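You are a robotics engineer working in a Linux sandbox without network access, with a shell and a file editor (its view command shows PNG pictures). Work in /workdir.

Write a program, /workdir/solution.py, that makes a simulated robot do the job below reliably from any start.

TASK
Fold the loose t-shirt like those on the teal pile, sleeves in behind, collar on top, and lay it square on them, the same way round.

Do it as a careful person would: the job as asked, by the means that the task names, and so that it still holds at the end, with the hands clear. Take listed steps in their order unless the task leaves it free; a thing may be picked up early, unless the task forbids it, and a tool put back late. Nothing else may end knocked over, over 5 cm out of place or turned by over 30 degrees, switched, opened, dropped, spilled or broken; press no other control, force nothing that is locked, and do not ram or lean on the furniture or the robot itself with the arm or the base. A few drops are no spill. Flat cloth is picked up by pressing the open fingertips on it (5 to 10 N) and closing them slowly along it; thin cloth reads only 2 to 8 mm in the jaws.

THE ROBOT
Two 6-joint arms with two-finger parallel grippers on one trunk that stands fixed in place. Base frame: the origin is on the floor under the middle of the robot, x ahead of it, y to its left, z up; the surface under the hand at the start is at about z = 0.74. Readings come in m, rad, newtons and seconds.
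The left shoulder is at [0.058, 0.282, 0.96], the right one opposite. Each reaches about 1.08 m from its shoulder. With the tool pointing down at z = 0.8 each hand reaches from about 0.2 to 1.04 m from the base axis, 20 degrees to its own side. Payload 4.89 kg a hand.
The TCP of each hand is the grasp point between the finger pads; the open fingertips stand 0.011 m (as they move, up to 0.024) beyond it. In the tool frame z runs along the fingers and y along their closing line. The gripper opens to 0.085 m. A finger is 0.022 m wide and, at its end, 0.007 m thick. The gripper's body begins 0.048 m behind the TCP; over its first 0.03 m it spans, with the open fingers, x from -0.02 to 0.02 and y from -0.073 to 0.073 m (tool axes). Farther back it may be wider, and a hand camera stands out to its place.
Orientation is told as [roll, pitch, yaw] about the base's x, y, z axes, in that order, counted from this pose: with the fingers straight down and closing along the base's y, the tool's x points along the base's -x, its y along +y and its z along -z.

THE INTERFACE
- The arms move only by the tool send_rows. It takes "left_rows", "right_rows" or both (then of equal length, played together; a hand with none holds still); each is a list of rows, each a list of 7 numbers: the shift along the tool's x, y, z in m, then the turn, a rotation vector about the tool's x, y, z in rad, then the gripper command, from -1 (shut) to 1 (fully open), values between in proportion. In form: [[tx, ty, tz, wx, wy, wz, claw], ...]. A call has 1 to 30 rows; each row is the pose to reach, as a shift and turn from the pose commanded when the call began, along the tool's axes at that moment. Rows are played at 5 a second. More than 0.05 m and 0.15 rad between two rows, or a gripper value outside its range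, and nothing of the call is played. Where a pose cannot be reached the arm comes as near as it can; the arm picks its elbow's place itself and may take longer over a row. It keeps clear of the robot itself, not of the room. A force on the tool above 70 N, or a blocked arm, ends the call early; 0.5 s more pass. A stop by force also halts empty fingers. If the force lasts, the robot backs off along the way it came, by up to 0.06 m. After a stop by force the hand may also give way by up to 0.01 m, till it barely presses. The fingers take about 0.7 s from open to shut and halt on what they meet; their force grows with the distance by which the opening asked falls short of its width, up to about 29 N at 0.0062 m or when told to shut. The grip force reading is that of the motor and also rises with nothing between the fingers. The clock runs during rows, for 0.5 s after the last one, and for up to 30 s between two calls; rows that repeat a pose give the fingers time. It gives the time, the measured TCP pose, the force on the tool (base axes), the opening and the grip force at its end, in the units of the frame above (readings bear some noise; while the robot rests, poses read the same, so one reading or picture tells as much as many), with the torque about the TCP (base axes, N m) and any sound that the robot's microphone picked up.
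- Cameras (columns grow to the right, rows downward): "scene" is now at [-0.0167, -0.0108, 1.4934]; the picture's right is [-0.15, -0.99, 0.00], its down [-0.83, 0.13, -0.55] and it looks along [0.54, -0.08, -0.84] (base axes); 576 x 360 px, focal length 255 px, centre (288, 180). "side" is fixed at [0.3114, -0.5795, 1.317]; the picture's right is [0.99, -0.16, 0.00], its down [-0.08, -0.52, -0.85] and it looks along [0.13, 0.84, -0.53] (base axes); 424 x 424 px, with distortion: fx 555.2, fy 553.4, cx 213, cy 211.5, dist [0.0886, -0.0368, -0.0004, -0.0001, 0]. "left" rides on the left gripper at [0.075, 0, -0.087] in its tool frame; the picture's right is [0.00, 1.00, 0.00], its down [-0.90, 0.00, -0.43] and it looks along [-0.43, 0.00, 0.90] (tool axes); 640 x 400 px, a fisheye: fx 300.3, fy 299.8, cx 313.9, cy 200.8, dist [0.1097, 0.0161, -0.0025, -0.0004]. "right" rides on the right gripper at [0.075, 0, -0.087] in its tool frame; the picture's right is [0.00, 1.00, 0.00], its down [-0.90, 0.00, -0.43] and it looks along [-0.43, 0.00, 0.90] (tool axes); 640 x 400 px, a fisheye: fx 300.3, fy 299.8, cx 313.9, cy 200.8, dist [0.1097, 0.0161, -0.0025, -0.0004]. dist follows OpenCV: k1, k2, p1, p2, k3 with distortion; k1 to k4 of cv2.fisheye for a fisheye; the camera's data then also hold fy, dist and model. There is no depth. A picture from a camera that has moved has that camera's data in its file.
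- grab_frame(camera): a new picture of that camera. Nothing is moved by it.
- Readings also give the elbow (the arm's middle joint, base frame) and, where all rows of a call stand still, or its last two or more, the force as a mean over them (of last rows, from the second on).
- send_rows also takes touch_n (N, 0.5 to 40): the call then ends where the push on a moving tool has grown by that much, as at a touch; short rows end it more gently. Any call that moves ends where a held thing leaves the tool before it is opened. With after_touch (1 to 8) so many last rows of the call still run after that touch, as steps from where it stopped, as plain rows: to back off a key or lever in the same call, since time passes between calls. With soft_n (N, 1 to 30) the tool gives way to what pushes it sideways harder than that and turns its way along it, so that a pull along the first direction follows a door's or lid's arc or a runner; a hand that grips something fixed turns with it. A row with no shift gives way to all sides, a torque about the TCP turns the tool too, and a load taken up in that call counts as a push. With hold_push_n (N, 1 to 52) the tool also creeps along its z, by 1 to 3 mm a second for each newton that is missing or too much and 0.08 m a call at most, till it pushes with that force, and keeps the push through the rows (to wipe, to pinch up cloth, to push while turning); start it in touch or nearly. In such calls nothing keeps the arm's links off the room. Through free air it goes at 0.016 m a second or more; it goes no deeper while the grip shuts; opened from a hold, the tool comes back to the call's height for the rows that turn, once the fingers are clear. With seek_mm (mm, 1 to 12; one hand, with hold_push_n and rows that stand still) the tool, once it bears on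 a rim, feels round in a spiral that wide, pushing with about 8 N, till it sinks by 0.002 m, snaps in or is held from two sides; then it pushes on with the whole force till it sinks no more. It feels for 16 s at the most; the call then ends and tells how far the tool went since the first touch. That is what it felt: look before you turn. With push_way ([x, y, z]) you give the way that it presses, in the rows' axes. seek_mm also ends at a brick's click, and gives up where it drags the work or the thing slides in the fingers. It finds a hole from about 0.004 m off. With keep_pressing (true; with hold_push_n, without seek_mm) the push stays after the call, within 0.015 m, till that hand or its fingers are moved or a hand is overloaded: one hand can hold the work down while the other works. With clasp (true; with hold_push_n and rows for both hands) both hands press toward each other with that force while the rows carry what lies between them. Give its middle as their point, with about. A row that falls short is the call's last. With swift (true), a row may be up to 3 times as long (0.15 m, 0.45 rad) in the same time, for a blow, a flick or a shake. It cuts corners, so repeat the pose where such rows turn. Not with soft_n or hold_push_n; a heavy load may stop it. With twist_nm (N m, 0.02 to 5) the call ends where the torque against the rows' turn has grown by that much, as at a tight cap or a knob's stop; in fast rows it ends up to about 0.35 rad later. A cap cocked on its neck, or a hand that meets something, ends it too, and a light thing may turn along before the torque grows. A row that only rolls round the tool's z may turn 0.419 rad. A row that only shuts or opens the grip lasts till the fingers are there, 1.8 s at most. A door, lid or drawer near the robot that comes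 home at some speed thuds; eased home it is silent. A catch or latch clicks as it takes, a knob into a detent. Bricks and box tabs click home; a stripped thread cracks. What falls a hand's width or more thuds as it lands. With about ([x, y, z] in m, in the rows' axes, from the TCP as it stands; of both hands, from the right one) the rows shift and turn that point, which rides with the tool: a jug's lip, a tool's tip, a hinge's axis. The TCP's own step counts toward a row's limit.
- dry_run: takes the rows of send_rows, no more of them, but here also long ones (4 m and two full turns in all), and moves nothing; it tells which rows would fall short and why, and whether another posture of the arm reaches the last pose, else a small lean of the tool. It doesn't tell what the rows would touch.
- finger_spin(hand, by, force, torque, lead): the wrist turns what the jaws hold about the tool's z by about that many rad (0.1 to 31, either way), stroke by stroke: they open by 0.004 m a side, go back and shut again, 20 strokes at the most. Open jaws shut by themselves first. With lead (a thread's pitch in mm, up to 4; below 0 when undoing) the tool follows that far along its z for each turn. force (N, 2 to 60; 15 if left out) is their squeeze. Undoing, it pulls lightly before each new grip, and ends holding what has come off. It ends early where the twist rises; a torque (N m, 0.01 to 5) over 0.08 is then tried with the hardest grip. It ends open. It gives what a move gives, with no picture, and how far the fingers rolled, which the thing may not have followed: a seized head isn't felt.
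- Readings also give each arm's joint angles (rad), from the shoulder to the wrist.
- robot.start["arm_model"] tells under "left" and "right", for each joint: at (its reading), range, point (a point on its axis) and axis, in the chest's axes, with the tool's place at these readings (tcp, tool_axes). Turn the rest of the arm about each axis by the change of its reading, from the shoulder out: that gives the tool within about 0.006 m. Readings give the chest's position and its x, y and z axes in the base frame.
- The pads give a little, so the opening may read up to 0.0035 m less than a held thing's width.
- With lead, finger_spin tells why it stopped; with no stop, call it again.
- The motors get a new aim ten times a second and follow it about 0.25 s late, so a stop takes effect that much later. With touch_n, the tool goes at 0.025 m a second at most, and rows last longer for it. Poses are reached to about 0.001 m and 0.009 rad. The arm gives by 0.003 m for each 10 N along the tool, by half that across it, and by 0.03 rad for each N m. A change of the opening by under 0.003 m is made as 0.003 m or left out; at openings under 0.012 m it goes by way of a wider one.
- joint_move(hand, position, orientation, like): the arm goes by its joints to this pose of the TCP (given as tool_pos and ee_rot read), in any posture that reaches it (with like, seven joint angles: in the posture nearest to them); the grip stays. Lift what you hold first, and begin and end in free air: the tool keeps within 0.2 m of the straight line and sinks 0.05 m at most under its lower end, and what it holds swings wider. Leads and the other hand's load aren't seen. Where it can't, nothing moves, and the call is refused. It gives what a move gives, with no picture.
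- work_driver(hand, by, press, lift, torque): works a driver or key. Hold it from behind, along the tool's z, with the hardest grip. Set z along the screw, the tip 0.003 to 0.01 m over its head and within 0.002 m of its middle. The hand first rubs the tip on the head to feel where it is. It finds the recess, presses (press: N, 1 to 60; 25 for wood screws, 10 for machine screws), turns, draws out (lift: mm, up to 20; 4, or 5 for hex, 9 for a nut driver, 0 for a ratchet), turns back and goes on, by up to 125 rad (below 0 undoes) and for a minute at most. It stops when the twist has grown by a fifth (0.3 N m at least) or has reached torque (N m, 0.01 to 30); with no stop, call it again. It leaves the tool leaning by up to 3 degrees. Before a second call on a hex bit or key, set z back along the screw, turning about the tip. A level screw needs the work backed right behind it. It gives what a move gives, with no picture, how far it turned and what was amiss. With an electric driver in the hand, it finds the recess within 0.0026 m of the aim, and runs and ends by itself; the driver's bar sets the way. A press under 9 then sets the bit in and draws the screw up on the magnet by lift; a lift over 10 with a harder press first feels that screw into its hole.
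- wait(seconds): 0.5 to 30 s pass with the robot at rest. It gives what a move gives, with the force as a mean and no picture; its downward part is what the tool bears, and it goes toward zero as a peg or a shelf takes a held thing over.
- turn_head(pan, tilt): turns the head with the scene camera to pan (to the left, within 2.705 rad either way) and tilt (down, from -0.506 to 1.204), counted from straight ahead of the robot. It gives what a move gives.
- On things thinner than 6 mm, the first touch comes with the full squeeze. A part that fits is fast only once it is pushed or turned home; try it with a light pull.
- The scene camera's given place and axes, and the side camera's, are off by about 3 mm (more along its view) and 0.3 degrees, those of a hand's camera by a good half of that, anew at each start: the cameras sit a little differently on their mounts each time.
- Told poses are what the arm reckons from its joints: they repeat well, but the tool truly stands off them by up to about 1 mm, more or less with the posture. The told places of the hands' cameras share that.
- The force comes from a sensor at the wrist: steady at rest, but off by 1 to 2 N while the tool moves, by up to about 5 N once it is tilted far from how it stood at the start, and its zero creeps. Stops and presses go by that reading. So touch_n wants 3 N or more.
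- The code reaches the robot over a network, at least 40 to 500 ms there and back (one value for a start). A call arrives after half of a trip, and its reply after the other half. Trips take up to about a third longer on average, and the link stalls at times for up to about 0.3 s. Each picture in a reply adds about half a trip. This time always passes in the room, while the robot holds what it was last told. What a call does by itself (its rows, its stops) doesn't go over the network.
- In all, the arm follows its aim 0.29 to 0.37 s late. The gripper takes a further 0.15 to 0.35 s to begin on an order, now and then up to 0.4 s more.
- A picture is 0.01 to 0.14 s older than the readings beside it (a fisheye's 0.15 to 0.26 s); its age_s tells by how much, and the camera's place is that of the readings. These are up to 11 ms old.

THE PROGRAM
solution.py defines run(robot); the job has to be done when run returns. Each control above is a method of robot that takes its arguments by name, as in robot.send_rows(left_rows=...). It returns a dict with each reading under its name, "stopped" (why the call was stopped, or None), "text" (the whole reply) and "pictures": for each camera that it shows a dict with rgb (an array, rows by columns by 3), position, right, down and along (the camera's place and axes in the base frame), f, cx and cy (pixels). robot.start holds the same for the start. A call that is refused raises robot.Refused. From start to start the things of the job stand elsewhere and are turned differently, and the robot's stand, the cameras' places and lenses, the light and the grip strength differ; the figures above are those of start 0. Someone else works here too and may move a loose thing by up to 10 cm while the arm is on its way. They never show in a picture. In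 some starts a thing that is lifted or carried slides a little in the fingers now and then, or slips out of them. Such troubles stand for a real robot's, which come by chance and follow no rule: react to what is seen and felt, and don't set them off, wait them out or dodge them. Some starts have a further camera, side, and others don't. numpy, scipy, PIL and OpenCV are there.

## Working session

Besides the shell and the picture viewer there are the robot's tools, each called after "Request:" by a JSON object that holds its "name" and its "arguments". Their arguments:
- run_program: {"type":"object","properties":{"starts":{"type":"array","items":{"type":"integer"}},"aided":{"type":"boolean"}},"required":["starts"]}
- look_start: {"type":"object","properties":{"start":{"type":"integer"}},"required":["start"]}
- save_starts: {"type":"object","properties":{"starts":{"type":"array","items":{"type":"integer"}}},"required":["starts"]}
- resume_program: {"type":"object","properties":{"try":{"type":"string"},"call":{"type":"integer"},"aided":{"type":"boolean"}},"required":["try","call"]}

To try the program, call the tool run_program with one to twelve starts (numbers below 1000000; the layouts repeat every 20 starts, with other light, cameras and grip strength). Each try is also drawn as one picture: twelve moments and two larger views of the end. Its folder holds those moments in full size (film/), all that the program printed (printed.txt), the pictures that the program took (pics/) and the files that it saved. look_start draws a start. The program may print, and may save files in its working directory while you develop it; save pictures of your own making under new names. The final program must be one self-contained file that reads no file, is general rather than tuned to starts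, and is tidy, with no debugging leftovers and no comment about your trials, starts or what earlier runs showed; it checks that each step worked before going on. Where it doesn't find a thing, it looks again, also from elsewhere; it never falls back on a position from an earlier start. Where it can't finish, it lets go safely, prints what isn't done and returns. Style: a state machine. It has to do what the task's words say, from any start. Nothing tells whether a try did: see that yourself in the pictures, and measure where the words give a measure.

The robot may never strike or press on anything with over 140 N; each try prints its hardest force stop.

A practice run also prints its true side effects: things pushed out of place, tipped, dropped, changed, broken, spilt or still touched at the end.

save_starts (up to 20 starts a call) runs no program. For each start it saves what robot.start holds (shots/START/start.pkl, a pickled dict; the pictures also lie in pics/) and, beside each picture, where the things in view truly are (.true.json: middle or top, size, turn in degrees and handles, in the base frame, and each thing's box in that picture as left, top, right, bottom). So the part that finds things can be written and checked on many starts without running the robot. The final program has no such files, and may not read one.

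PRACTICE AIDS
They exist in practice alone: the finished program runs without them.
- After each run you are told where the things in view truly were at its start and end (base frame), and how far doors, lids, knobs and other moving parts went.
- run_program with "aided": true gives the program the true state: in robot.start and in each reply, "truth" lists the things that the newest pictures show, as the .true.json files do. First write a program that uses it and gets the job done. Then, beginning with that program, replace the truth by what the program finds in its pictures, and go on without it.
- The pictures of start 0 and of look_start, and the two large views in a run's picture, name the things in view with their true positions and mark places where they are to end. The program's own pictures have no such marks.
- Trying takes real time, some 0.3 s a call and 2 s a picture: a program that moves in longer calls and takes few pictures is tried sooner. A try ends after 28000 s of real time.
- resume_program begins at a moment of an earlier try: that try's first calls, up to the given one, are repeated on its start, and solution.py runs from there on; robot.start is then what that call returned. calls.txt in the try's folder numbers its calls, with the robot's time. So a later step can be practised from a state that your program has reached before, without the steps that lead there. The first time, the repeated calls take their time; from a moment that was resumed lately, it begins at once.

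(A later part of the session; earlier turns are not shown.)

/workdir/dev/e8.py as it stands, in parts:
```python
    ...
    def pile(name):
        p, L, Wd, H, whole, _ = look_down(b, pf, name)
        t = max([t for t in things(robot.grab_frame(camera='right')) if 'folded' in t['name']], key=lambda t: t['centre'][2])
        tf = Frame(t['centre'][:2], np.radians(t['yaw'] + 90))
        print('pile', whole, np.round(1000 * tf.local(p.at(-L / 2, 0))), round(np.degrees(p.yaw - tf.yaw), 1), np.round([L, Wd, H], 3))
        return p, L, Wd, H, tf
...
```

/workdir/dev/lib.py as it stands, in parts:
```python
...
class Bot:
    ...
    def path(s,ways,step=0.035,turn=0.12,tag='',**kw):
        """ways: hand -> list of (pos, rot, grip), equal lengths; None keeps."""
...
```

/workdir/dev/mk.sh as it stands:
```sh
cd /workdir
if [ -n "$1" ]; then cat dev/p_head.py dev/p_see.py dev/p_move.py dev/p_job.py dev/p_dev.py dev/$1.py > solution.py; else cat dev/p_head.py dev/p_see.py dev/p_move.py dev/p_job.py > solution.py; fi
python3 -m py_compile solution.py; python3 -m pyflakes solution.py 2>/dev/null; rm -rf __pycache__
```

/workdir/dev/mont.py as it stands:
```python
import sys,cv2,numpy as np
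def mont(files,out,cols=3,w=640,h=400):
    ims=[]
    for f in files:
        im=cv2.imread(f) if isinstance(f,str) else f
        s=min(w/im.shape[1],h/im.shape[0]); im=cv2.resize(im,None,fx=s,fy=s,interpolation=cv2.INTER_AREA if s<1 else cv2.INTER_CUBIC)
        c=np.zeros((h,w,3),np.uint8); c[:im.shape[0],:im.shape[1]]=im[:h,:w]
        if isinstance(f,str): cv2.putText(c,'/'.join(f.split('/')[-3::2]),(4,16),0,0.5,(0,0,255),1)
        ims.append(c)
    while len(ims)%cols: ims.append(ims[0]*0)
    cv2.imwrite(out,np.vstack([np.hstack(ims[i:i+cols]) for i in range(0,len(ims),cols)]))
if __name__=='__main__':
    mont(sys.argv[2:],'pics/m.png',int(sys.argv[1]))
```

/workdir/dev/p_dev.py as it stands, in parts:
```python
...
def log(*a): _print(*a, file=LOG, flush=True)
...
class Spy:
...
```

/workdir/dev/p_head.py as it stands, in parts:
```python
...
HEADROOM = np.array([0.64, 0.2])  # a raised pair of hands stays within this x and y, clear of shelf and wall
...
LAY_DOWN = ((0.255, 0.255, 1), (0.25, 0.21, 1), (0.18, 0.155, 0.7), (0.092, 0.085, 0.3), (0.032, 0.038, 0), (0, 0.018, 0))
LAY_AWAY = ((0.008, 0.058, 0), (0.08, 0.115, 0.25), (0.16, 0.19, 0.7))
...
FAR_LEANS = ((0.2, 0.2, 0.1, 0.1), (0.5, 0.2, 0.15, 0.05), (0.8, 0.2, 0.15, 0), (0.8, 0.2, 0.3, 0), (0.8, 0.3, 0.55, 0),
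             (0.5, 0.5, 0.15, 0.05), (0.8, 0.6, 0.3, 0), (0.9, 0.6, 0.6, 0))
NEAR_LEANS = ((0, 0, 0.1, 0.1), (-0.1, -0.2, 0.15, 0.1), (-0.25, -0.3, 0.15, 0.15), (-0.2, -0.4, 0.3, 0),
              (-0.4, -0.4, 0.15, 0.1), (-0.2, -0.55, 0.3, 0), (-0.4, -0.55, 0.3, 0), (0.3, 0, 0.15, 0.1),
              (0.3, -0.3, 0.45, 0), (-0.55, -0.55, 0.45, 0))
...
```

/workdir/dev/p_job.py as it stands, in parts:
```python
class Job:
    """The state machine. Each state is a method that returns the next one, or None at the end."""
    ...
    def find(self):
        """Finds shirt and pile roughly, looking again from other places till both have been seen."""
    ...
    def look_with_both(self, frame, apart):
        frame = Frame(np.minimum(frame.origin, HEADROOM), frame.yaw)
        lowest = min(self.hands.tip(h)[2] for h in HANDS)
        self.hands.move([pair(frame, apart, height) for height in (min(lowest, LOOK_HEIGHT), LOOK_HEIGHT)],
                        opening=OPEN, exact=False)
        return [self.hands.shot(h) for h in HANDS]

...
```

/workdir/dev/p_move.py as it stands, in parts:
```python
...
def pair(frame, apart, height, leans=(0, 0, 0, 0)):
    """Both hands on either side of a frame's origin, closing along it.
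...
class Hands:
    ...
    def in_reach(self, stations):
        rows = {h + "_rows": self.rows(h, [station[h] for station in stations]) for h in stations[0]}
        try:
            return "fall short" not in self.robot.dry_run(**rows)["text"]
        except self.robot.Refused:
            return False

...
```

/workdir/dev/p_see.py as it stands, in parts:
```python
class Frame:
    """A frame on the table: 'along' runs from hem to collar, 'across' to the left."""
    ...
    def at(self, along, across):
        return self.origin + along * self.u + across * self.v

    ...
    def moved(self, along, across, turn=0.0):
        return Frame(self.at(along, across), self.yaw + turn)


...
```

Request:
{"name": "run_program", "arguments": {"starts": [1004,2107,3308,4411,5512,6615,7716,8819,90001,123462,345678,777785]}}

```text
start 1004: the program ran to its end; ended at 134 s after 75 calls; force stops 0; side effects: none; picture: runs/017_start1004/film.png
truly, at the start (base frame, m): teal t-shirt middle [0.477, 0.009, 0.742], its own corners (two of the hem, then the upper outer ends) [[0.213, 0.118, 0.742], [0.29, -0.206, 0.742], [0.647, -0.209, 0.743], [0.53, 0.281, 0.743]], the middle of its top edge [0.674, 0.056, 0.742], 100% lying open; folded teal t-shirt middle [0.385, -0.423, 0.771], turned -79.0 degrees; folded teal t-shirt middle [0.389, -0.416, 0.75], turned -82.0 degrees
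truly, at the end (base frame, m): teal t-shirt middle [0.373, -0.424, 0.795], its own corners (two of the hem, then the upper outer ends) [[0.458, -0.377, 0.791], [0.482, -0.464, 0.792], [0.399, -0.36, 0.8], [0.408, -0.423, 0.793]], the middle of its top edge [0.483, -0.408, 0.783], 28% lying open; folded teal t-shirt middle [0.384, -0.423, 0.771], turned -79.0 degrees; folded teal t-shirt middle [0.389, -0.416, 0.75], turned -82.0 degrees
truly, parts that move: brown mailer left inner wall turns from 90 (shut) to 0 (open) degrees: 0 at the start, 0 to 0 on the way, 0 at the end
Done: the shirt lies folded on its pile.

start 2107: the program ran to its end; ended at 117 s after 75 calls; force stops 0; side effects: none; picture: runs/017_start2107/film.png
truly, at the start (base frame, m): teal t-shirt middle [0.54, 0.176, 0.742], its own corners (two of the hem, then the upper outer ends) [[0.278, 0.29, 0.742], [0.349, -0.036, 0.742], [0.706, -0.046, 0.743], [0.598, 0.447, 0.743]], the middle of its top edge [0.738, 0.22, 0.742], 100% lying open; folded teal t-shirt middle [0.475, -0.292, 0.771], turned -70.0 degrees; folded teal t-shirt middle [0.478, -0.285, 0.75], turned -72.0 degrees
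truly, at the end (base frame, m): teal t-shirt middle [0.459, -0.296, 0.797], its own corners (two of the hem, then the upper outer ends) [[0.523, -0.224, 0.788], [0.57, -0.328, 0.788], [0.477, -0.236, 0.802], [0.516, -0.313, 0.796]], the middle of its top edge [0.567, -0.256, 0.783], 28% lying open; folded teal t-shirt middle [0.475, -0.292, 0.771], turned -70.0 degrees; folded teal t-shirt middle [0.478, -0.285, 0.75], turned -72.0 degrees
Done: the shirt lies folded on its pile.

start 3308: the program ran to its end; ended at 146 s after 74 calls; force stops 0; side effects: none; picture: runs/017_start3308/film.png
truly, at the start (base frame, m): teal t-shirt middle [0.534, 0.049, 0.742], its own corners (two of the hem, then the upper outer ends) [[0.277, 0.172, 0.742], [0.335, -0.155, 0.742], [0.691, -0.179, 0.743], [0.603, 0.318, 0.743]], the middle of its top edge [0.734, 0.085, 0.742], 100% lying open; folded teal t-shirt middle [0.41, -0.376, 0.771], turned -65.0 degrees; folded teal t-shirt middle [0.413, -0.368, 0.75], turned -67.0 degrees
truly, at the end (base frame, m): teal t-shirt middle [0.397, -0.384, 0.795], its own corners (two of the hem, then the upper outer ends) [[0.462, -0.295, 0.791], [0.516, -0.408, 0.787], [0.413, -0.317, 0.8], [0.454, -0.397, 0.801]], the middle of its top edge [0.501, -0.342, 0.783], 28% lying open; folded teal t-shirt middle [0.409, -0.376, 0.771], turned -65.0 degrees; folded teal t-shirt middle [0.412, -0.368, 0.75], turned -67.0 degrees
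truly, parts that move: brown mailer left inner wall turns from 90 (shut) to 0 (open) degrees: 0 at the start, 0 to 0 on the way, 0 at the end; brown mailer left wall top turns from 90 (shut) to 0 (open) degrees: 0 at the start, 0 to 0 on the way, 0 at the end; brown mailer left outer wall turns from 90 (shut) to 0 (open) degrees: -0 at the start, -0 to -0 on the way, -0 at the end; brown mailer left back ear turns from 90 (shut) to 0 (open) degrees: 0 at the start, 0 to 0 on the way, 0 at the end; brown mailer left lid wing turns from 90 (shut) to 0 (open) degrees: 0 at the start, 0 to 0 on the way, 0 at the end
Done: the shirt lies folded on its pile.

start 4411: the program ran to its end; ended at 130 s after 75 calls; force stops 0; side effects: none; picture: runs/017_start4411/film.png
truly, at the start (base frame, m): teal t-shirt middle [0.508, 0.003, 0.742], its own corners (two of the hem, then the upper outer ends) [[0.291, 0.188, 0.742], [0.264, -0.144, 0.742], [0.601, -0.258, 0.743], [0.643, 0.245, 0.743]], the middle of its top edge [0.71, -0.014, 0.742], 100% lying open; folded teal t-shirt middle [0.471, -0.422, 0.771], turned -80.0 degrees; folded teal t-shirt middle [0.476, -0.415, 0.75], turned -82.0 degrees
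truly, at the end (base frame, m): teal t-shirt middle [0.454, -0.421, 0.796], its own corners (two of the hem, then the upper outer ends) [[0.529, -0.355, 0.783], [0.525, -0.437, 0.799], [0.488, -0.359, 0.806], [0.505, -0.395, 0.787]], the middle of its top edge [0.573, -0.398, 0.783], 29% lying open; folded teal t-shirt middle [0.471, -0.422, 0.771], turned -80.0 degrees; folded teal t-shirt middle [0.475, -0.415, 0.75], turned -82.0 degrees
truly, parts that move: brown mailer left inner wall turns from 90 (shut) to 0 (open) degrees: 0 at the start, 0 to 0 on the way, 0 at the end
Done: the shirt lies folded on its pile.

start 5512: the program ran to its end; ended at 289 s after 206 calls; force stops 0; side effects: none; picture: runs/017_start5512/film.png
truly, at the start (base frame, m): teal t-shirt middle [0.514, -0.024, 0.742], its own corners (two of the hem, then the upper outer ends) [[0.276, 0.133, 0.742], [0.29, -0.2, 0.742], [0.64, -0.271, 0.743], [0.614, 0.232, 0.741]], the middle of its top edge [0.717, -0.015, 0.742], 100% lying open; folded teal t-shirt middle [0.365, -0.353, 0.771], turned -62.0 degrees; folded teal t-shirt middle [0.367, -0.345, 0.75], turned -65.0 degrees
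truly, at the end (base frame, m): teal t-shirt middle [0.468, -0.21, 0.772], its own corners (two of the hem, then the upper outer ends) [[0.461, -0.226, 0.742], [0.493, -0.355, 0.759], [0.464, -0.176, 0.767], [0.46, -0.279, 0.764]], the middle of its top edge [0.5, -0.251, 0.744], 23% lying open; folded teal t-shirt middle [0.365, -0.353, 0.771], turned -62.0 degrees; folded teal t-shirt middle [0.367, -0.345, 0.75], turned -65.0 degrees
truly, parts that move: brown mailer left inner wall turns from 90 (shut) to 0 (open) degrees: 0 at the start, 0 to 0 on the way, 0 at the end; brown mailer left wall top turns from 90 (shut) to 0 (open) degrees: 0 at the start, 0 to 0 on the way, 0 at the end; brown mailer left outer wall turns from 90 (shut) to 0 (open) degrees: -0 at the start, -0 to -0 on the way, -0 at the end
Trouble: an arm fell short of its goal
Trouble: the pile is not where it was
Trouble: the pile is not where it was
Trouble: the pile is not where it was
Trouble: the pile is not where it was
Trouble: the pile is not where it was
Trouble: the pile is not where it was
Trouble: the pile is not where it was
Not done: squaring the shirt on the pile (the pile is not where it was).

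start 6615: the program ran to its end; ended at 127 s after 74 calls; force stops 0; side effects: none; picture: runs/017_start6615/film.png
truly, at the start (base frame, m): teal t-shirt middle [0.504, 0.043, 0.742], its own corners (two of the hem, then the upper outer ends) [[0.266, 0.201, 0.742], [0.279, -0.132, 0.742], [0.628, -0.204, 0.743], [0.609, 0.3, 0.743]], the middle of its top edge [0.707, 0.051, 0.742], 100% lying open; folded teal t-shirt middle [0.562, -0.34, 0.771], turned -61.0 degrees; folded teal t-shirt middle [0.564, -0.332, 0.75], turned -64.0 degrees
truly, at the end (base frame, m): teal t-shirt middle [0.547, -0.347, 0.795], its own corners (two of the hem, then the upper outer ends) [[0.612, -0.261, 0.791], [0.67, -0.372, 0.787], [0.556, -0.277, 0.803], [0.58, -0.33, 0.786]], the middle of its top edge [0.645, -0.288, 0.783], 29% lying open; folded teal t-shirt middle [0.562, -0.34, 0.771], turned -61.0 degrees; folded teal t-shirt middle [0.564, -0.332, 0.75], turned -64.0 degrees
truly, parts that move: brown mailer left inner wall turns from 90 (shut) to 0 (open) degrees: 0 at the start, 0 to 0 on the way, 0 at the end
Done: the shirt lies folded on its pile.

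start 7716: the program ran to its end; ended at 130 s after 75 calls; force stops 0; side effects: none; picture: runs/017_start7716/film.png
truly, at the start (base frame, m): teal t-shirt middle [0.545, 0.063, 0.742], its own corners (two of the hem, then the upper outer ends) [[0.305, 0.217, 0.742], [0.323, -0.116, 0.742], [0.674, -0.182, 0.743], [0.646, 0.322, 0.743]], the middle of its top edge [0.748, 0.075, 0.742], 100% lying open; folded teal t-shirt middle [0.516, -0.314, 0.771], turned -105.0 degrees; folded teal t-shirt middle [0.523, -0.31, 0.75], turned -107.0 degrees
truly, at the end (base frame, m): teal t-shirt middle [0.497, -0.308, 0.795], its own corners (two of the hem, then the upper outer ends) [[0.586, -0.308, 0.786], [0.563, -0.409, 0.787], [0.541, -0.261, 0.801], [0.533, -0.329, 0.789]], the middle of its top edge [0.609, -0.335, 0.783], 28% lying open; folded teal t-shirt middle [0.514, -0.314, 0.771], turned -105.0 degrees; folded teal t-shirt middle [0.522, -0.31, 0.75], turned -107.0 degrees
Done: the shirt lies folded on its pile.

start 8819: the program ran to its end; ended at 133 s after 74 calls; force stops 0; side effects: none; picture: runs/017_start8819/film.png
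truly, at the start (base frame, m): teal t-shirt middle [0.457, 0.084, 0.742], its own corners (two of the hem, then the upper outer ends) [[0.205, 0.217, 0.742], [0.251, -0.113, 0.742], [0.605, -0.15, 0.743], [0.535, 0.349, 0.743]], the middle of its top edge [0.658, 0.112, 0.742], 100% lying open; folded teal t-shirt middle [0.417, -0.356, 0.771], turned -75.0 degrees; folded teal t-shirt middle [0.421, -0.348, 0.75], turned -77.0 degrees
truly, at the end (base frame, m): teal t-shirt middle [0.401, -0.362, 0.795], its own corners (two of the hem, then the upper outer ends) [[0.486, -0.309, 0.79], [0.509, -0.393, 0.787], [0.423, -0.306, 0.799], [0.429, -0.347, 0.797]], the middle of its top edge [0.511, -0.333, 0.783], 28% lying open; folded teal t-shirt middle [0.417, -0.356, 0.771], turned -75.0 degrees; folded teal t-shirt middle [0.421, -0.349, 0.75], turned -77.0 degrees
truly, parts that move: brown mailer left inner wall turns from 90 (shut) to 0 (open) degrees: 0 at the start, 0 to 0 on the way, 0 at the end
Done: the shirt lies folded on its pile.

start 90001: the program ran to its end; ended at 119 s after 76 calls; force stops 0; side effects: none; picture: runs/017_start90001/film.png
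truly, at the start (base frame, m): teal t-shirt middle [0.506, 0.06, 0.742], its own corners (two of the hem, then the upper outer ends) [[0.255, 0.195, 0.742], [0.298, -0.135, 0.742], [0.653, -0.175, 0.743], [0.587, 0.325, 0.743]], the middle of its top edge [0.707, 0.086, 0.742], 100% lying open; folded teal t-shirt middle [0.366, -0.332, 0.771], turned -118.0 degrees; folded teal t-shirt middle [0.374, -0.329, 0.75], turned -120.0 degrees
truly, at the end (base frame, m): teal t-shirt middle [0.349, -0.321, 0.796], its own corners (two of the hem, then the upper outer ends) [[0.461, -0.314, 0.786], [0.405, -0.404, 0.786], [0.408, -0.295, 0.803], [0.387, -0.336, 0.79]], the middle of its top edge [0.448, -0.377, 0.783], 28% lying open; folded teal t-shirt middle [0.366, -0.332, 0.771], turned -118.0 degrees; folded teal t-shirt middle [0.374, -0.329, 0.75], turned -120.0 degrees
Done: the shirt lies folded on its pile.

start 123462: the program ran to its end; ended at 139 s after 76 calls; force stops 0; side effects: none; picture: runs/017_start123462/film.png
truly, at the start (base frame, m): teal t-shirt middle [0.512, 0.069, 0.742], its own corners (two of the hem, then the upper outer ends) [[0.251, 0.184, 0.742], [0.321, -0.142, 0.742], [0.676, -0.153, 0.743], [0.571, 0.34, 0.743]], the middle of its top edge [0.71, 0.112, 0.742], 100% lying open; folded teal t-shirt middle [0.492, -0.442, 0.771], turned -99.0 degrees; folded teal t-shirt middle [0.498, -0.437, 0.75], turned -102.0 degrees
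truly, at the end (base frame, m): teal t-shirt middle [0.475, -0.438, 0.795], its own corners (two of the hem, then the upper outer ends) [[0.576, -0.417, 0.786], [0.562, -0.509, 0.79], [0.522, -0.39, 0.801], [0.513, -0.448, 0.786]], the middle of its top edge [0.589, -0.453, 0.783], 28% lying open; folded teal t-shirt middle [0.491, -0.442, 0.771], turned -99.0 degrees; folded teal t-shirt middle [0.498, -0.437, 0.75], turned -102.0 degrees
truly, parts that move: brown mailer left inner wall turns from 90 (shut) to 0 (open) degrees: 0 at the start, 0 to 0 on the way, 0 at the end; brown mailer left wall top turns from 90 (shut) to 0 (open) degrees: 0 at the start, 0 to 0 on the way, 0 at the end; brown mailer left outer wall turns from 90 (shut) to 0 (open) degrees: -0 at the start, -0 to -0 on the way, -0 at the end; brown mailer left back ear turns from 90 (shut) to 0 (open) degrees: 0 at the start, 0 to 0 on the way, 0 at the end; brown mailer left lid wing turns from 90 (shut) to 0 (open) degrees: 0 at the start, 0 to 0 on the way, 0 at the end
Done: the shirt lies folded on its pile.

start 345678: the program ran to its end; ended at 119 s after 76 calls; force stops 0; side effects: none; picture: runs/017_start345678/film.png
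truly, at the start (base frame, m): teal t-shirt middle [0.633, 0.099, 0.742], its own corners (two of the hem, then the upper outer ends) [[0.381, 0.233, 0.742], [0.426, -0.097, 0.742], [0.781, -0.136, 0.743], [0.713, 0.364, 0.743]], the middle of its top edge [0.834, 0.126, 0.742], 100% lying open; folded teal t-shirt middle [0.543, -0.336, 0.771], turned -93.0 degrees; folded teal t-shirt middle [0.549, -0.331, 0.75], turned -96.0 degrees
truly, at the end (base frame, m): teal t-shirt middle [0.524, -0.337, 0.796], its own corners (two of the hem, then the upper outer ends) [[0.624, -0.308, 0.792], [0.608, -0.421, 0.786], [0.559, -0.284, 0.8], [0.557, -0.345, 0.793]], the middle of its top edge [0.639, -0.341, 0.783], 28% lying open; folded teal t-shirt middle [0.543, -0.336, 0.771], turned -93.0 degrees; folded teal t-shirt middle [0.549, -0.331, 0.75], turned -96.0 degrees
truly, parts that move: brown mailer left inner wall turns from 90 (shut) to 0 (open) degrees: 0 at the start, 0 to 0 on the way, 0 at the end; brown mailer left wall top turns from 90 (shut) to 0 (open) degrees: 0 at the start, 0 to 0 on the way, 0 at the end; brown mailer left outer wall turns from 90 (shut) to 0 (open) degrees: -0 at the start, -0 to -0 on the way, -0 at the end
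Done: the shirt lies folded on its pile.

start 777785: the program ran to its end; ended at 163 s after 78 calls; force stops 0; side effects: none; picture: runs/017_start777785/film.png
truly, at the start (base frame, m): teal t-shirt middle [0.497, 0.13, 0.742], its own corners (two of the hem, then the upper outer ends) [[0.283, 0.319, 0.742], [0.25, -0.013, 0.742], [0.585, -0.131, 0.743], [0.636, 0.37, 0.743]], the middle of its top edge [0.699, 0.111, 0.742], 100% lying open; folded teal t-shirt middle [0.459, -0.355, 0.771], turned -56.0 degrees; folded teal t-shirt middle [0.461, -0.347, 0.75], turned -59.0 degrees
truly, at the end (base frame, m): teal t-shirt middle [0.443, -0.364, 0.796], its own corners (two of the hem, then the upper outer ends) [[0.506, -0.281, 0.784], [0.552, -0.355, 0.788], [0.442, -0.294, 0.801], [0.49, -0.355, 0.788]], the middle of its top edge [0.534, -0.301, 0.783], 28% lying open; folded teal t-shirt middle [0.459, -0.355, 0.771], turned -56.0 degrees; folded teal t-shirt middle [0.46, -0.347, 0.75], turned -59.0 degrees
Done: the shirt lies folded on its pile.
```

```bash
cd /workdir; cut -c1-330 runs/017_start5512/log.txt | head -30; echo; grep -h chose runs/0*_start{92,12,32,52}/log.txt | grep -v left; for d in runs/017_*; do echo "$d $(grep follow $d/log.txt | tr '\n' ' ') $(grep pinch $d/log.txt | awk '{print $4}' | tr '\n' ' ') $(grep chose $d/log.txt | grep -v left | tr '\n' ' ')"; done; python3 - <<'EOF'
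import sys,glob; sys.path.insert(0,'dev')
from mont import mont
mont(sorted(glob.glob('runs/017_*/end.png')),'pics/m.png',6,300,300)
EOF
```

```text
  stack [0.225 0.179 0.034]
  stray 0
inspect t=15 () -> tuck None
  chose ('right', 'left')
  pinch 4.4/6 3.7/26 4.47
  stray 4
inspect t=48 (1,) -> tuck None
  chose ('left', 'right')
  pinch 4.8/6 4.4/6 4.57
  stray 5
inspect t=80 (1, -1) -> stack None
  stack [0.224 0.179 0.035]
  stray 5
  chose (0.2, 0.2, 0.1, 0.1)
  chose (0, 0, 0.1, 0.1)
  pinch 8.2/12 8.5/13 8.55
  follow [0. 0.] 0.0 0.98
  !! None ['left hand out of reach, approached as far as the arm can: row 19 (row 19: the arm would meet the other arm; short by 0.006 m and 0.0 rad)'] [[0.2715, -0.3279, 0.8307], [0.3311, -0.4489, 0.8273]]
>> Trouble: an arm fell short of its goal
  !! None ['left hand out of reach, approached as far as the arm can: row 1 (row 1: the arm would meet the other arm; short by 0.015 m and 0.0 rad)'] [[0.2718, -0.3279, 0.8288], [0.3319, -0.4493, 0.8151]]
  !! None ['left hand out of reach, approached as far as the arm can: row 1 (row 1: the arm would meet the other arm; short by 0.032 m and 0.0 rad)', 'right hand out of reach, approached as far as the arm can: row 1 (row 1: the arm would meet the other arm; short by 0.025 m and 0.0 rad)'] [[0.2718, -0.3279, 0.8289], [0.332, -0.4
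  !! None ['left hand out of reach, approached as far as the arm can: row 1 (row 1: the arm would meet the other arm; short by 0.032 m and 0.0 rad)', 'right hand out of reach, approached as far as the arm can: row 1 (row 1: the arm would meet the other arm; short by 0.032 m and 0.0 rad)'] [[0.2718, -0.3279, 0.8288], [0.3318, -0.
  !! None ['left hand out of reach, approached as far as the arm can: row 1 (row 1: the arm would meet the other arm; short by 0.042 m and 0.017 rad)'] [[0.2751, -0.3259, 0.8226], [0.3318, -0.449, 0.8255]]
>> Trouble: the pile is not where it was
>> Trouble: the pile is not where it was
>> Trouble: the pile is not where it was
>> Trouble: the pile is not where it was
>> Trouble: the pile is not where it was
>> Trouble: the pile is not where it was
>> Trouble: the pile is not where it was

  chose (0.2, 0.2, 0.1, 0.1)
  chose (-0.25, -0.3, 0.15, 0.15)
  chose (0.2, 0.2, 0.1, 0.1)
  chose (-0.25, -0.3, 0.15, 0.15)
runs/017_start1004   follow [0. 0.] 0.0 0.98   follow [ 6. -2.] -0.02 0.93  4.25 4.26 8.2    chose (0.2, 0.2, 0.1, 0.1)   chose (-0.1, -0.2, 0.15, 0.1) 
runs/017_start123462   follow [-2. -0.] 0.0 0.98   follow [ 4. -2.] 0.0 0.94  4.06 4.37 7.7    chose (0.8, 0.2, 0.15, 0)   chose (0, 0, 0.1, 0.1) 
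runs/017_start2107   follow [-0. -2.] 0.0 0.98   follow [ 6. -2.] -0.02 0.93  4.03 3.77 8.39    chose (0.2, 0.2, 0.1, 0.1)   chose (0, 0, 0.1, 0.1) 
runs/017_start3308   follow [-0.  2.] 0.02 0.98   follow [ 6. -6.] -0.02 0.92  4.3 4.67 8.12    chose (0.2, 0.2, 0.1, 0.1)   chose (0, 0, 0.1, 0.1) 
runs/017_start345678   follow [-0. -2.] 0.0 0.98   follow [ 2. -4.] 0.0 0.93  4.1 4.11 7.35    chose (0.5, 0.2, 0.15, 0.05)   chose (0, 0, 0.1, 0.1) 
runs/017_start4411   follow [2. 0.] 0.0 0.98   follow [10.  0.] 0.02 0.94  3.93 4.04 7.8    chose (0.5, 0.2, 0.15, 0.05)   chose (0, 0, 0.1, 0.1) 
runs/017_start5512   follow [0. 0.] 0.0 0.98  4.47 4.57 8.55    chose (0.2, 0.2, 0.1, 0.1)   chose (0, 0, 0.1, 0.1) 
runs/017_start6615   follow [-0.  2.] 0.02 0.98   follow [2. 2.] 0.0 0.93  5.04 4.14 8.94    chose (0.2, 0.2, 0.1, 0.1)   chose (0, 0, 0.1, 0.1) 
runs/017_start7716   follow [-0.  2.] 0.0 0.98   follow [4. 2.] -0.02 0.93  4.15 4.2 8.89    chose (0.5, 0.2, 0.15, 0.05)   chose (0, 0, 0.1, 0.1) 
runs/017_start777785   follow [0. 0.] 0.02 0.98   follow [0. 0.] -0.02 0.95  0.86 4.25 4.57 8.24    chose (0.2, 0.2, 0.1, 0.1)   chose (0, 0, 0.1, 0.1) 
runs/017_start8819   follow [2. 0.] 0.0 0.98   follow [ 2. -2.] -0.02 0.93  4.0 3.88 7.61    chose (0.2, 0.2, 0.1, 0.1)   chose (0, 0, 0.1, 0.1) 
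runs/017_start90001   follow [0. 0.] 0.0 0.98   follow [-0. -2.] -0.02 0.94  4.32 4.58 8.89    chose (0.2, 0.2, 0.1, 0.1)   chose (-0.25, -0.3, 0.15, 0.15) grep: runs/0*_start12/log.txt: No such file or directory
```

View /workdir/pics/m.png

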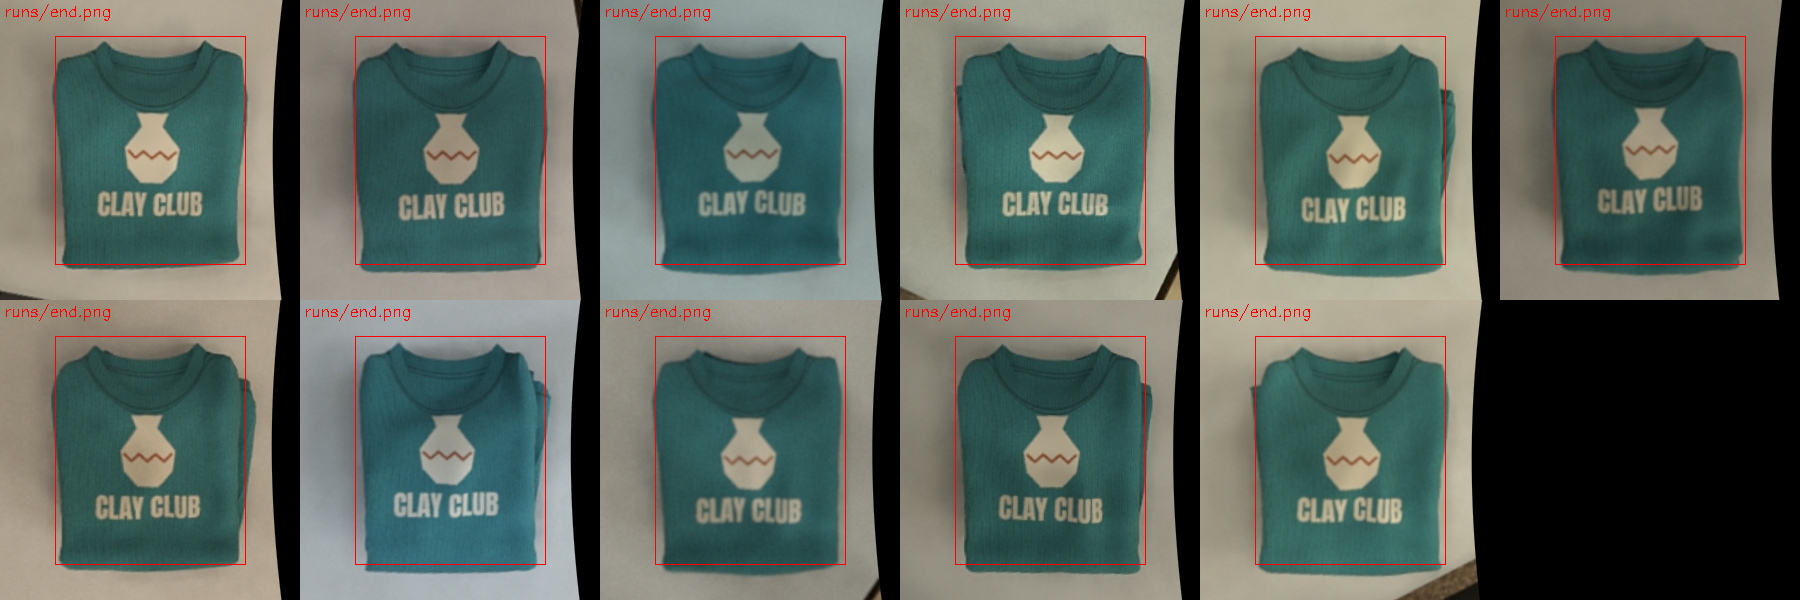

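```bash
cd /workdir; sed -n 48,72p runs/017_start5512/calls.txt | tr '\n' ';'; cat > dev/x2.py <<'EOF'
def run(robot):
    spy = Spy(robot); job = Job(spy); job.find(); H = job.hands; pile = job.pile
    job.look_with_both(Frame(job.centre, job.shirt.yaw), 0.13)
    def route(way, far, near, apart, back=0):
        fold = pile.frame.moved(0.0325 - 0.013 - pile.length / 2 - back, 0)
        return [pair(fold.moved(ahead, 0), apart, pile.height + over, share * np.array(far) + (1 - share) * np.array(near)) for ahead, over, share in way]
    def fine(way):
        w = np.array(way); t = np.arange(0, len(w) - 0.99, 1 / 3)
        return np.array([np.interp(t, np.arange(len(w)), c) for c in w.T]).T
    def least(make):
        lo, hi = 0.03, 0.08
        if not H.in_reach(make(hi)): return 99
        if H.in_reach(make(lo)): return 30
        for _ in range(4):
            m = (lo + hi) / 2
            lo, hi = (lo, m) if H.in_reach(make(m)) else (m, hi)
        return round(hi * 1000)
    beyond = pile.frame.at(pile.length / 2 + 0.05, -0.065)[0] - HEADROOM[0] - 0.04
    clear = [l for l in FAR_LEANS if 0.3 * np.sin(l[1]) > beyond]
    res = [least(lambda a: route(LAY_DOWN[:2], far, far, a)) for far in clear]
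    far = next((f for f, r in zip(clear, res) if r <= 56), clear[int(np.argmin(res))])
    out = f"far {[FAR_LEANS.index(c) for c in clear]} {res} coarse {[least(lambda a: route(LAY_DOWN + LAY_AWAY, far, near, a)) for near in NEAR_LEANS[:3]]} fine {[least(lambda a: route(fine(LAY_DOWN + LAY_AWAY), far, near, a)) for near in NEAR_LEANS]}"
    log(out)
EOF
sh dev/mk.sh x2
```

```text
48 90.1 s send_rows;49 91.4 s wait;50 91.7 s grab_frame;51 92.1 s grab_frame;52 92.8 s dry_run;53 93.1 s dry_run;54 95.2 s send_rows;55 96.5 s wait;56 96.8 s grab_frame;57 97.2 s grab_frame;58 98.9 s send_rows;59 101.0 s send_rows;60 109.7 s send_rows;61 113.0 s send_rows;62 116.2 s send_rows;63 117.5 s wait;64 117.8 s grab_frame;65 123.0 s send_rows;66 124.2 s send_rows;67 126.5 s send_rows;68 127.6 s send_rows;69 128.8 s send_rows;70 130.6 s send_rows;71 134.9 s send_rows;72 136.2 s wait;
```

Request:
{"name": "run_program", "arguments": {"starts": [0,1,3,4,6,8,10,12,14,15,17,19], "aided": true}}

```text
start 0: the program ran to its end; ended at 53 s after 97 calls; force stops 0; side effects: none; picture: runs/018_start0/film.png
truly, at the start (base frame, m): teal t-shirt middle [0.539, -0.014, 0.742], its own corners (two of the hem, then the upper outer ends) [[0.309, 0.154, 0.742], [0.306, -0.179, 0.742], [0.652, -0.267, 0.743], [0.656, 0.237, 0.743]], the middle of its top edge [0.742, -0.015, 0.742], 100% lying open; folded teal t-shirt middle [0.374, -0.401, 0.771], turned -61.0 degrees; folded teal t-shirt middle [0.376, -0.393, 0.75], turned -63.0 degrees
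truly, at the end (base frame, m): teal t-shirt middle [0.539, -0.014, 0.742], its own corners (two of the hem, then the upper outer ends) [[0.309, 0.154, 0.742], [0.306, -0.179, 0.742], [0.652, -0.267, 0.743], [0.656, 0.237, 0.743]], the middle of its top edge [0.742, -0.015, 0.742], 100% lying open; folded teal t-shirt middle [0.374, -0.401, 0.771], turned -61.0 degrees; folded teal t-shirt middle [0.376, -0.393, 0.75], turned -63.0 degrees

start 1: the program ran to its end; ended at 13 s after 46 calls; force stops 0; side effects: none; picture: runs/018_start1/film.png
truly, at the start (base frame, m): teal t-shirt middle [0.506, 0.06, 0.742], its own corners (two of the hem, then the upper outer ends) [[0.255, 0.195, 0.742], [0.298, -0.135, 0.742], [0.653, -0.175, 0.743], [0.587, 0.325, 0.743]], the middle of its top edge [0.707, 0.086, 0.742], 100% lying open; folded teal t-shirt middle [0.366, -0.332, 0.771], turned -118.0 degrees; folded teal t-shirt middle [0.374, -0.329, 0.75], turned -120.0 degrees
truly, at the end (base frame, m): teal t-shirt middle [0.506, 0.06, 0.742], its own corners (two of the hem, then the upper outer ends) [[0.255, 0.195, 0.742], [0.298, -0.135, 0.742], [0.653, -0.175, 0.743], [0.587, 0.325, 0.743]], the middle of its top edge [0.707, 0.086, 0.742], 100% lying open; folded teal t-shirt middle [0.366, -0.332, 0.771], turned -118.0 degrees; folded teal t-shirt middle [0.374, -0.329, 0.75], turned -120.0 degrees

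start 3: the program ran to its end; ended at 18 s after 110 calls; force stops 0; side effects: none; picture: runs/018_start3/film.png
truly, at the start (base frame, m): teal t-shirt middle [0.478, 0.013, 0.742], its own corners (two of the hem, then the upper outer ends) [[0.23, 0.154, 0.742], [0.265, -0.177, 0.742], [0.619, -0.226, 0.743], [0.566, 0.276, 0.743]], the middle of its top edge [0.68, 0.034, 0.742], 100% lying open; folded teal t-shirt middle [0.484, -0.442, 0.771], turned -70.0 degrees; folded teal t-shirt middle [0.487, -0.434, 0.75], turned -72.0 degrees
truly, at the end (base frame, m): teal t-shirt middle [0.478, 0.013, 0.742], its own corners (two of the hem, then the upper outer ends) [[0.23, 0.154, 0.742], [0.265, -0.177, 0.742], [0.619, -0.226, 0.743], [0.566, 0.276, 0.743]], the middle of its top edge [0.68, 0.034, 0.742], 100% lying open; folded teal t-shirt middle [0.484, -0.442, 0.771], turned -70.0 degrees; folded teal t-shirt middle [0.487, -0.434, 0.75], turned -72.0 degrees

start 4: the program ran to its end; ended at 33 s after 91 calls; force stops 0; side effects: none; picture: runs/018_start4/film.png
truly, at the start (base frame, m): teal t-shirt middle [0.477, 0.009, 0.742], its own corners (two of the hem, then the upper outer ends) [[0.213, 0.118, 0.742], [0.29, -0.206, 0.742], [0.647, -0.209, 0.743], [0.53, 0.281, 0.743]], the middle of its top edge [0.674, 0.056, 0.742], 100% lying open; folded teal t-shirt middle [0.385, -0.423, 0.771], turned -79.0 degrees
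truly, at the end (base frame, m): teal t-shirt middle [0.477, 0.009, 0.742], its own corners (two of the hem, then the upper outer ends) [[0.213, 0.118, 0.742], [0.29, -0.206, 0.742], [0.647, -0.209, 0.743], [0.53, 0.281, 0.743]], the middle of its top edge [0.674, 0.056, 0.742], 100% lying open; folded teal t-shirt middle [0.385, -0.423, 0.771], turned -79.0 degrees; folded teal t-shirt middle [0.389, -0.416, 0.75], turned -82.0 degrees

start 6: the program ran to its end; ended at 14 s after 52 calls; force stops 0; side effects: none; picture: runs/018_start6/film.png
truly, at the start (base frame, m): teal t-shirt middle [0.501, 0.008, 0.742], its own corners (two of the hem, then the upper outer ends) [[0.244, 0.131, 0.742], [0.302, -0.196, 0.742], [0.657, -0.22, 0.742], [0.57, 0.277, 0.743]], the middle of its top edge [0.701, 0.044, 0.742], 100% lying open; folded teal t-shirt middle [0.353, -0.385, 0.771], turned -112.0 degrees; folded teal t-shirt middle [0.36, -0.382, 0.75], turned -115.0 degrees
truly, at the end (base frame, m): teal t-shirt middle [0.501, 0.008, 0.742], its own corners (two of the hem, then the upper outer ends) [[0.244, 0.131, 0.742], [0.302, -0.196, 0.742], [0.657, -0.22, 0.742], [0.57, 0.277, 0.743]], the middle of its top edge [0.701, 0.044, 0.742], 100% lying open; folded teal t-shirt middle [0.353, -0.385, 0.771], turned -112.0 degrees; folded teal t-shirt middle [0.36, -0.382, 0.75], turned -115.0 degrees

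start 8: the program ran to its end; ended at 33 s after 87 calls; force stops 0; side effects: none; picture: runs/018_start8/film.png
truly, at the start (base frame, m): teal t-shirt middle [0.534, 0.049, 0.742], its own corners (two of the hem, then the upper outer ends) [[0.277, 0.172, 0.742], [0.335, -0.155, 0.742], [0.691, -0.179, 0.743], [0.603, 0.318, 0.743]], the middle of its top edge [0.734, 0.085, 0.742], 100% lying open; folded teal t-shirt middle [0.41, -0.376, 0.771], turned -65.0 degrees; folded teal t-shirt middle [0.413, -0.368, 0.75], turned -67.0 degrees
truly, at the end (base frame, m): teal t-shirt middle [0.534, 0.049, 0.742], its own corners (two of the hem, then the upper outer ends) [[0.277, 0.172, 0.742], [0.335, -0.155, 0.742], [0.691, -0.179, 0.743], [0.603, 0.318, 0.743]], the middle of its top edge [0.734, 0.085, 0.742], 100% lying open; folded teal t-shirt middle [0.41, -0.376, 0.771], turned -65.0 degrees; folded teal t-shirt middle [0.413, -0.368, 0.75], turned -67.0 degrees

start 10: the program ran to its end; ended at 51 s after 100 calls; force stops 0; side effects: none; picture: runs/018_start10/film.png
truly, at the start (base frame, m): teal t-shirt middle [0.512, 0.068, 0.742], its own corners (two of the hem, then the upper outer ends) [[0.244, 0.163, 0.742], [0.338, -0.157, 0.742], [0.688, -0.142, 0.741], [0.552, 0.343, 0.742]], the middle of its top edge [0.706, 0.124, 0.742], 100% lying open; folded teal t-shirt middle [0.392, -0.406, 0.771], turned -54.0 degrees; folded teal t-shirt middle [0.393, -0.398, 0.75], turned -57.0 degrees
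truly, at the end (base frame, m): teal t-shirt middle [0.512, 0.068, 0.742], its own corners (two of the hem, then the upper outer ends) [[0.244, 0.163, 0.742], [0.338, -0.157, 0.742], [0.688, -0.142, 0.741], [0.552, 0.343, 0.742]], the middle of its top edge [0.706, 0.124, 0.742], 100% lying open

start 12: the program ran to its end; ended at 17 s after 66 calls; force stops 0; side effects: none; picture: runs/018_start12/film.png
truly, at the start (base frame, m): teal t-shirt middle [0.514, -0.024, 0.742], its own corners (two of the hem, then the upper outer ends) [[0.276, 0.133, 0.742], [0.29, -0.2, 0.742], [0.64, -0.271, 0.743], [0.614, 0.232, 0.741]], the middle of its top edge [0.717, -0.014, 0.742], 100% lying open; folded teal t-shirt middle [0.365, -0.353, 0.771], turned -62.0 degrees; folded teal t-shirt middle [0.367, -0.345, 0.75], turned -65.0 degrees
truly, at the end (base frame, m): teal t-shirt middle [0.514, -0.024, 0.742], its own corners (two of the hem, then the upper outer ends) [[0.276, 0.133, 0.742], [0.29, -0.2, 0.742], [0.64, -0.271, 0.743], [0.614, 0.232, 0.741]], the middle of its top edge [0.717, -0.014, 0.742], 100% lying open; folded teal t-shirt middle [0.365, -0.353, 0.771], turned -62.0 degrees; folded teal t-shirt middle [0.367, -0.345, 0.75], turned -65.0 degrees

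start 14: the program ran to its end; ended at 30 s after 57 calls; force stops 0; side effects: none; picture: runs/018_start14/film.png
truly, at the start (base frame, m): teal t-shirt middle [0.524, 0.085, 0.742], its own corners (two of the hem, then the upper outer ends) [[0.274, 0.222, 0.742], [0.315, -0.109, 0.742], [0.669, -0.152, 0.743], [0.607, 0.349, 0.743]], the middle of its top edge [0.725, 0.109, 0.742], 100% lying open; folded teal t-shirt middle [0.409, -0.44, 0.771], turned -110.0 degrees; folded teal t-shirt middle [0.417, -0.436, 0.75], turned -113.0 degrees
truly, at the end (base frame, m): teal t-shirt middle [0.524, 0.085, 0.742], its own corners (two of the hem, then the upper outer ends) [[0.274, 0.222, 0.742], [0.315, -0.109, 0.742], [0.669, -0.152, 0.743], [0.607, 0.349, 0.743]], the middle of its top edge [0.725, 0.109, 0.742], 100% lying open

start 15: the program ran to its end; ended at 30 s after 117 calls; force stops 0; side effects: none; picture: runs/018_start15/film.png
truly, at the start (base frame, m): teal t-shirt middle [0.504, 0.043, 0.742], its own corners (two of the hem, then the upper outer ends) [[0.266, 0.201, 0.742], [0.279, -0.132, 0.742], [0.628, -0.204, 0.743], [0.609, 0.3, 0.743]], the middle of its top edge [0.707, 0.051, 0.742], 100% lying open; folded teal t-shirt middle [0.562, -0.34, 0.771], turned -61.0 degrees; folded teal t-shirt middle [0.564, -0.332, 0.75], turned -64.0 degrees
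truly, at the end (base frame, m): teal t-shirt middle [0.504, 0.043, 0.742], its own corners (two of the hem, then the upper outer ends) [[0.266, 0.201, 0.742], [0.279, -0.132, 0.742], [0.628, -0.204, 0.743], [0.609, 0.3, 0.743]], the middle of its top edge [0.707, 0.051, 0.742], 100% lying open; folded teal t-shirt middle [0.562, -0.34, 0.771], turned -61.0 degrees; folded teal t-shirt middle [0.564, -0.332, 0.75], turned -64.0 degrees

start 17: the program ran to its end; ended at 36 s after 57 calls; force stops 0; side effects: none; picture: runs/018_start17/film.png
truly, at the start (base frame, m): teal t-shirt middle [0.526, 0.066, 0.742], its own corners (two of the hem, then the upper outer ends) [[0.291, 0.228, 0.742], [0.298, -0.105, 0.742], [0.646, -0.184, 0.743], [0.636, 0.321, 0.743]], the middle of its top edge [0.729, 0.07, 0.742], 100% lying open; folded teal t-shirt middle [0.364, -0.437, 0.771], turned -119.0 degrees; folded teal t-shirt middle [0.372, -0.434, 0.75], turned -122.0 degrees
truly, at the end (base frame, m): teal t-shirt middle [0.526, 0.066, 0.742], its own corners (two of the hem, then the upper outer ends) [[0.291, 0.228, 0.742], [0.298, -0.105, 0.742], [0.646, -0.184, 0.743], [0.636, 0.321, 0.743]], the middle of its top edge [0.729, 0.07, 0.742], 100% lying open

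start 19: the program ran to its end; ended at 32 s after 68 calls; force stops 0; side effects: none; picture: runs/018_start19/film.png
truly, at the start (base frame, m): teal t-shirt middle [0.457, 0.084, 0.742], its own corners (two of the hem, then the upper outer ends) [[0.205, 0.217, 0.742], [0.251, -0.113, 0.742], [0.605, -0.15, 0.743], [0.535, 0.349, 0.743]], the middle of its top edge [0.658, 0.112, 0.742], 100% lying open; folded teal t-shirt middle [0.417, -0.356, 0.771], turned -75.0 degrees; folded teal t-shirt middle [0.421, -0.348, 0.75], turned -77.0 degrees
truly, at the end (base frame, m): teal t-shirt middle [0.457, 0.084, 0.742], its own corners (two of the hem, then the upper outer ends) [[0.205, 0.217, 0.742], [0.251, -0.113, 0.742], [0.605, -0.15, 0.743], [0.535, 0.349, 0.743]], the middle of its top edge [0.658, 0.112, 0.742], 100% lying open; folded teal t-shirt middle [0.417, -0.356, 0.771], turned -75.0 degrees; folded teal t-shirt middle [0.421, -0.348, 0.75], turned -77.0 degrees
```

```bash
cd /workdir; for s in 0 1 3 4 6 8 10 12 14 15 17 19; do echo "$s $(grep far runs/018_start$s/log.txt)"; done; grep -n "NEAR_LEANS =" -A3 dev/p_head.py
```

```text
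0 far [0, 1, 2, 3, 4, 5, 6, 7] [30, 61, 49, 30, 30, 36, 52, 30] coarse [80, 99, 46] fine [80, 99, 46, 46, 36, 49, 36, 99, 99, 30]
1 far [0, 1, 2, 3, 4, 5, 6, 7] [30, 30, 30, 30, 30, 30, 30, 30] coarse [99, 99, 99] fine [99, 99, 99, 30, 30, 30, 30, 99, 30, 30]
3 far [0, 1, 2, 3, 4, 5, 6, 7] [99, 55, 46, 30, 30, 49, 39, 30] coarse [58, 58, 55] fine [58, 58, 55, 55, 55, 55, 55, 99, 99, 55]
4 far [0, 1, 2, 3, 4, 5, 6, 7] [36, 49, 42, 30, 30, 30, 33, 30] coarse [99, 99, 36] fine [99, 99, 36, 36, 36, 36, 36, 99, 99, 36]
6 far [0, 1, 2, 3, 4, 5, 6, 7] [77, 30, 30, 30, 30, 30, 30, 30] coarse [99, 99, 30] fine [99, 99, 30, 30, 30, 30, 30, 99, 30, 30]
8 far [0, 1, 2, 3, 4, 5, 6, 7] [30, 55, 46, 30, 30, 30, 36, 30] coarse [61, 49, 30] fine [61, 49, 30, 36, 30, 36, 30, 99, 99, 30]
10 far [0, 1, 2, 3, 4, 5, 6, 7] [36, 64, 49, 30, 30, 49, 58, 30] coarse [99, 99, 52] fine [99, 99, 52, 55, 42, 55, 46, 80, 99, 39]
12 far [0, 1, 2, 3, 4, 5, 6, 7] [30, 55, 46, 30, 30, 30, 39, 30] coarse [99, 99, 30] fine [99, 80, 99, 99, 30, 36, 30, 99, 99, 30]
14 far [0, 1, 2, 3, 4, 5, 6, 7] [99, 64, 30, 30, 30, 64, 30, 30] coarse [99, 30, 30] fine [99, 30, 30, 30, 30, 30, 30, 99, 30, 30]
15 far [0, 1, 2, 3, 4, 5, 6, 7] [36, 49, 42, 30, 30, 30, 30, 30] coarse [36, 36, 36] fine [36, 36, 36, 36, 36, 36, 36, 55, 36, 36]
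17 far [0, 1, 2, 3, 4, 5, 6, 7] [99, 61, 30, 30, 30, 61, 30, 30] coarse [99, 30, 30] fine [99, 30, 30, 30, 30, 30, 30, 99, 30, 30]
19 far [0, 1, 2, 3, 4, 5, 6, 7] [30, 39, 39, 30, 30, 30, 30, 30] coarse [30, 30, 30] fine [33, 30, 30, 30, 30, 30, 30, 99, 80, 30]
52:NEAR_LEANS = ((0, 0, 0.1, 0.1), (-0.1, -0.2, 0.15, 0.1), (-0.25, -0.3, 0.15, 0.15), (-0.2, -0.4, 0.3, 0),
53-              (-0.4, -0.4, 0.15, 0.1), (-0.2, -0.55, 0.3, 0), (-0.4, -0.55, 0.3, 0), (0.3, 0, 0.15, 0.1),
54-              (0.3, -0.3, 0.45, 0), (-0.55, -0.55, 0.45, 0))
55-
```

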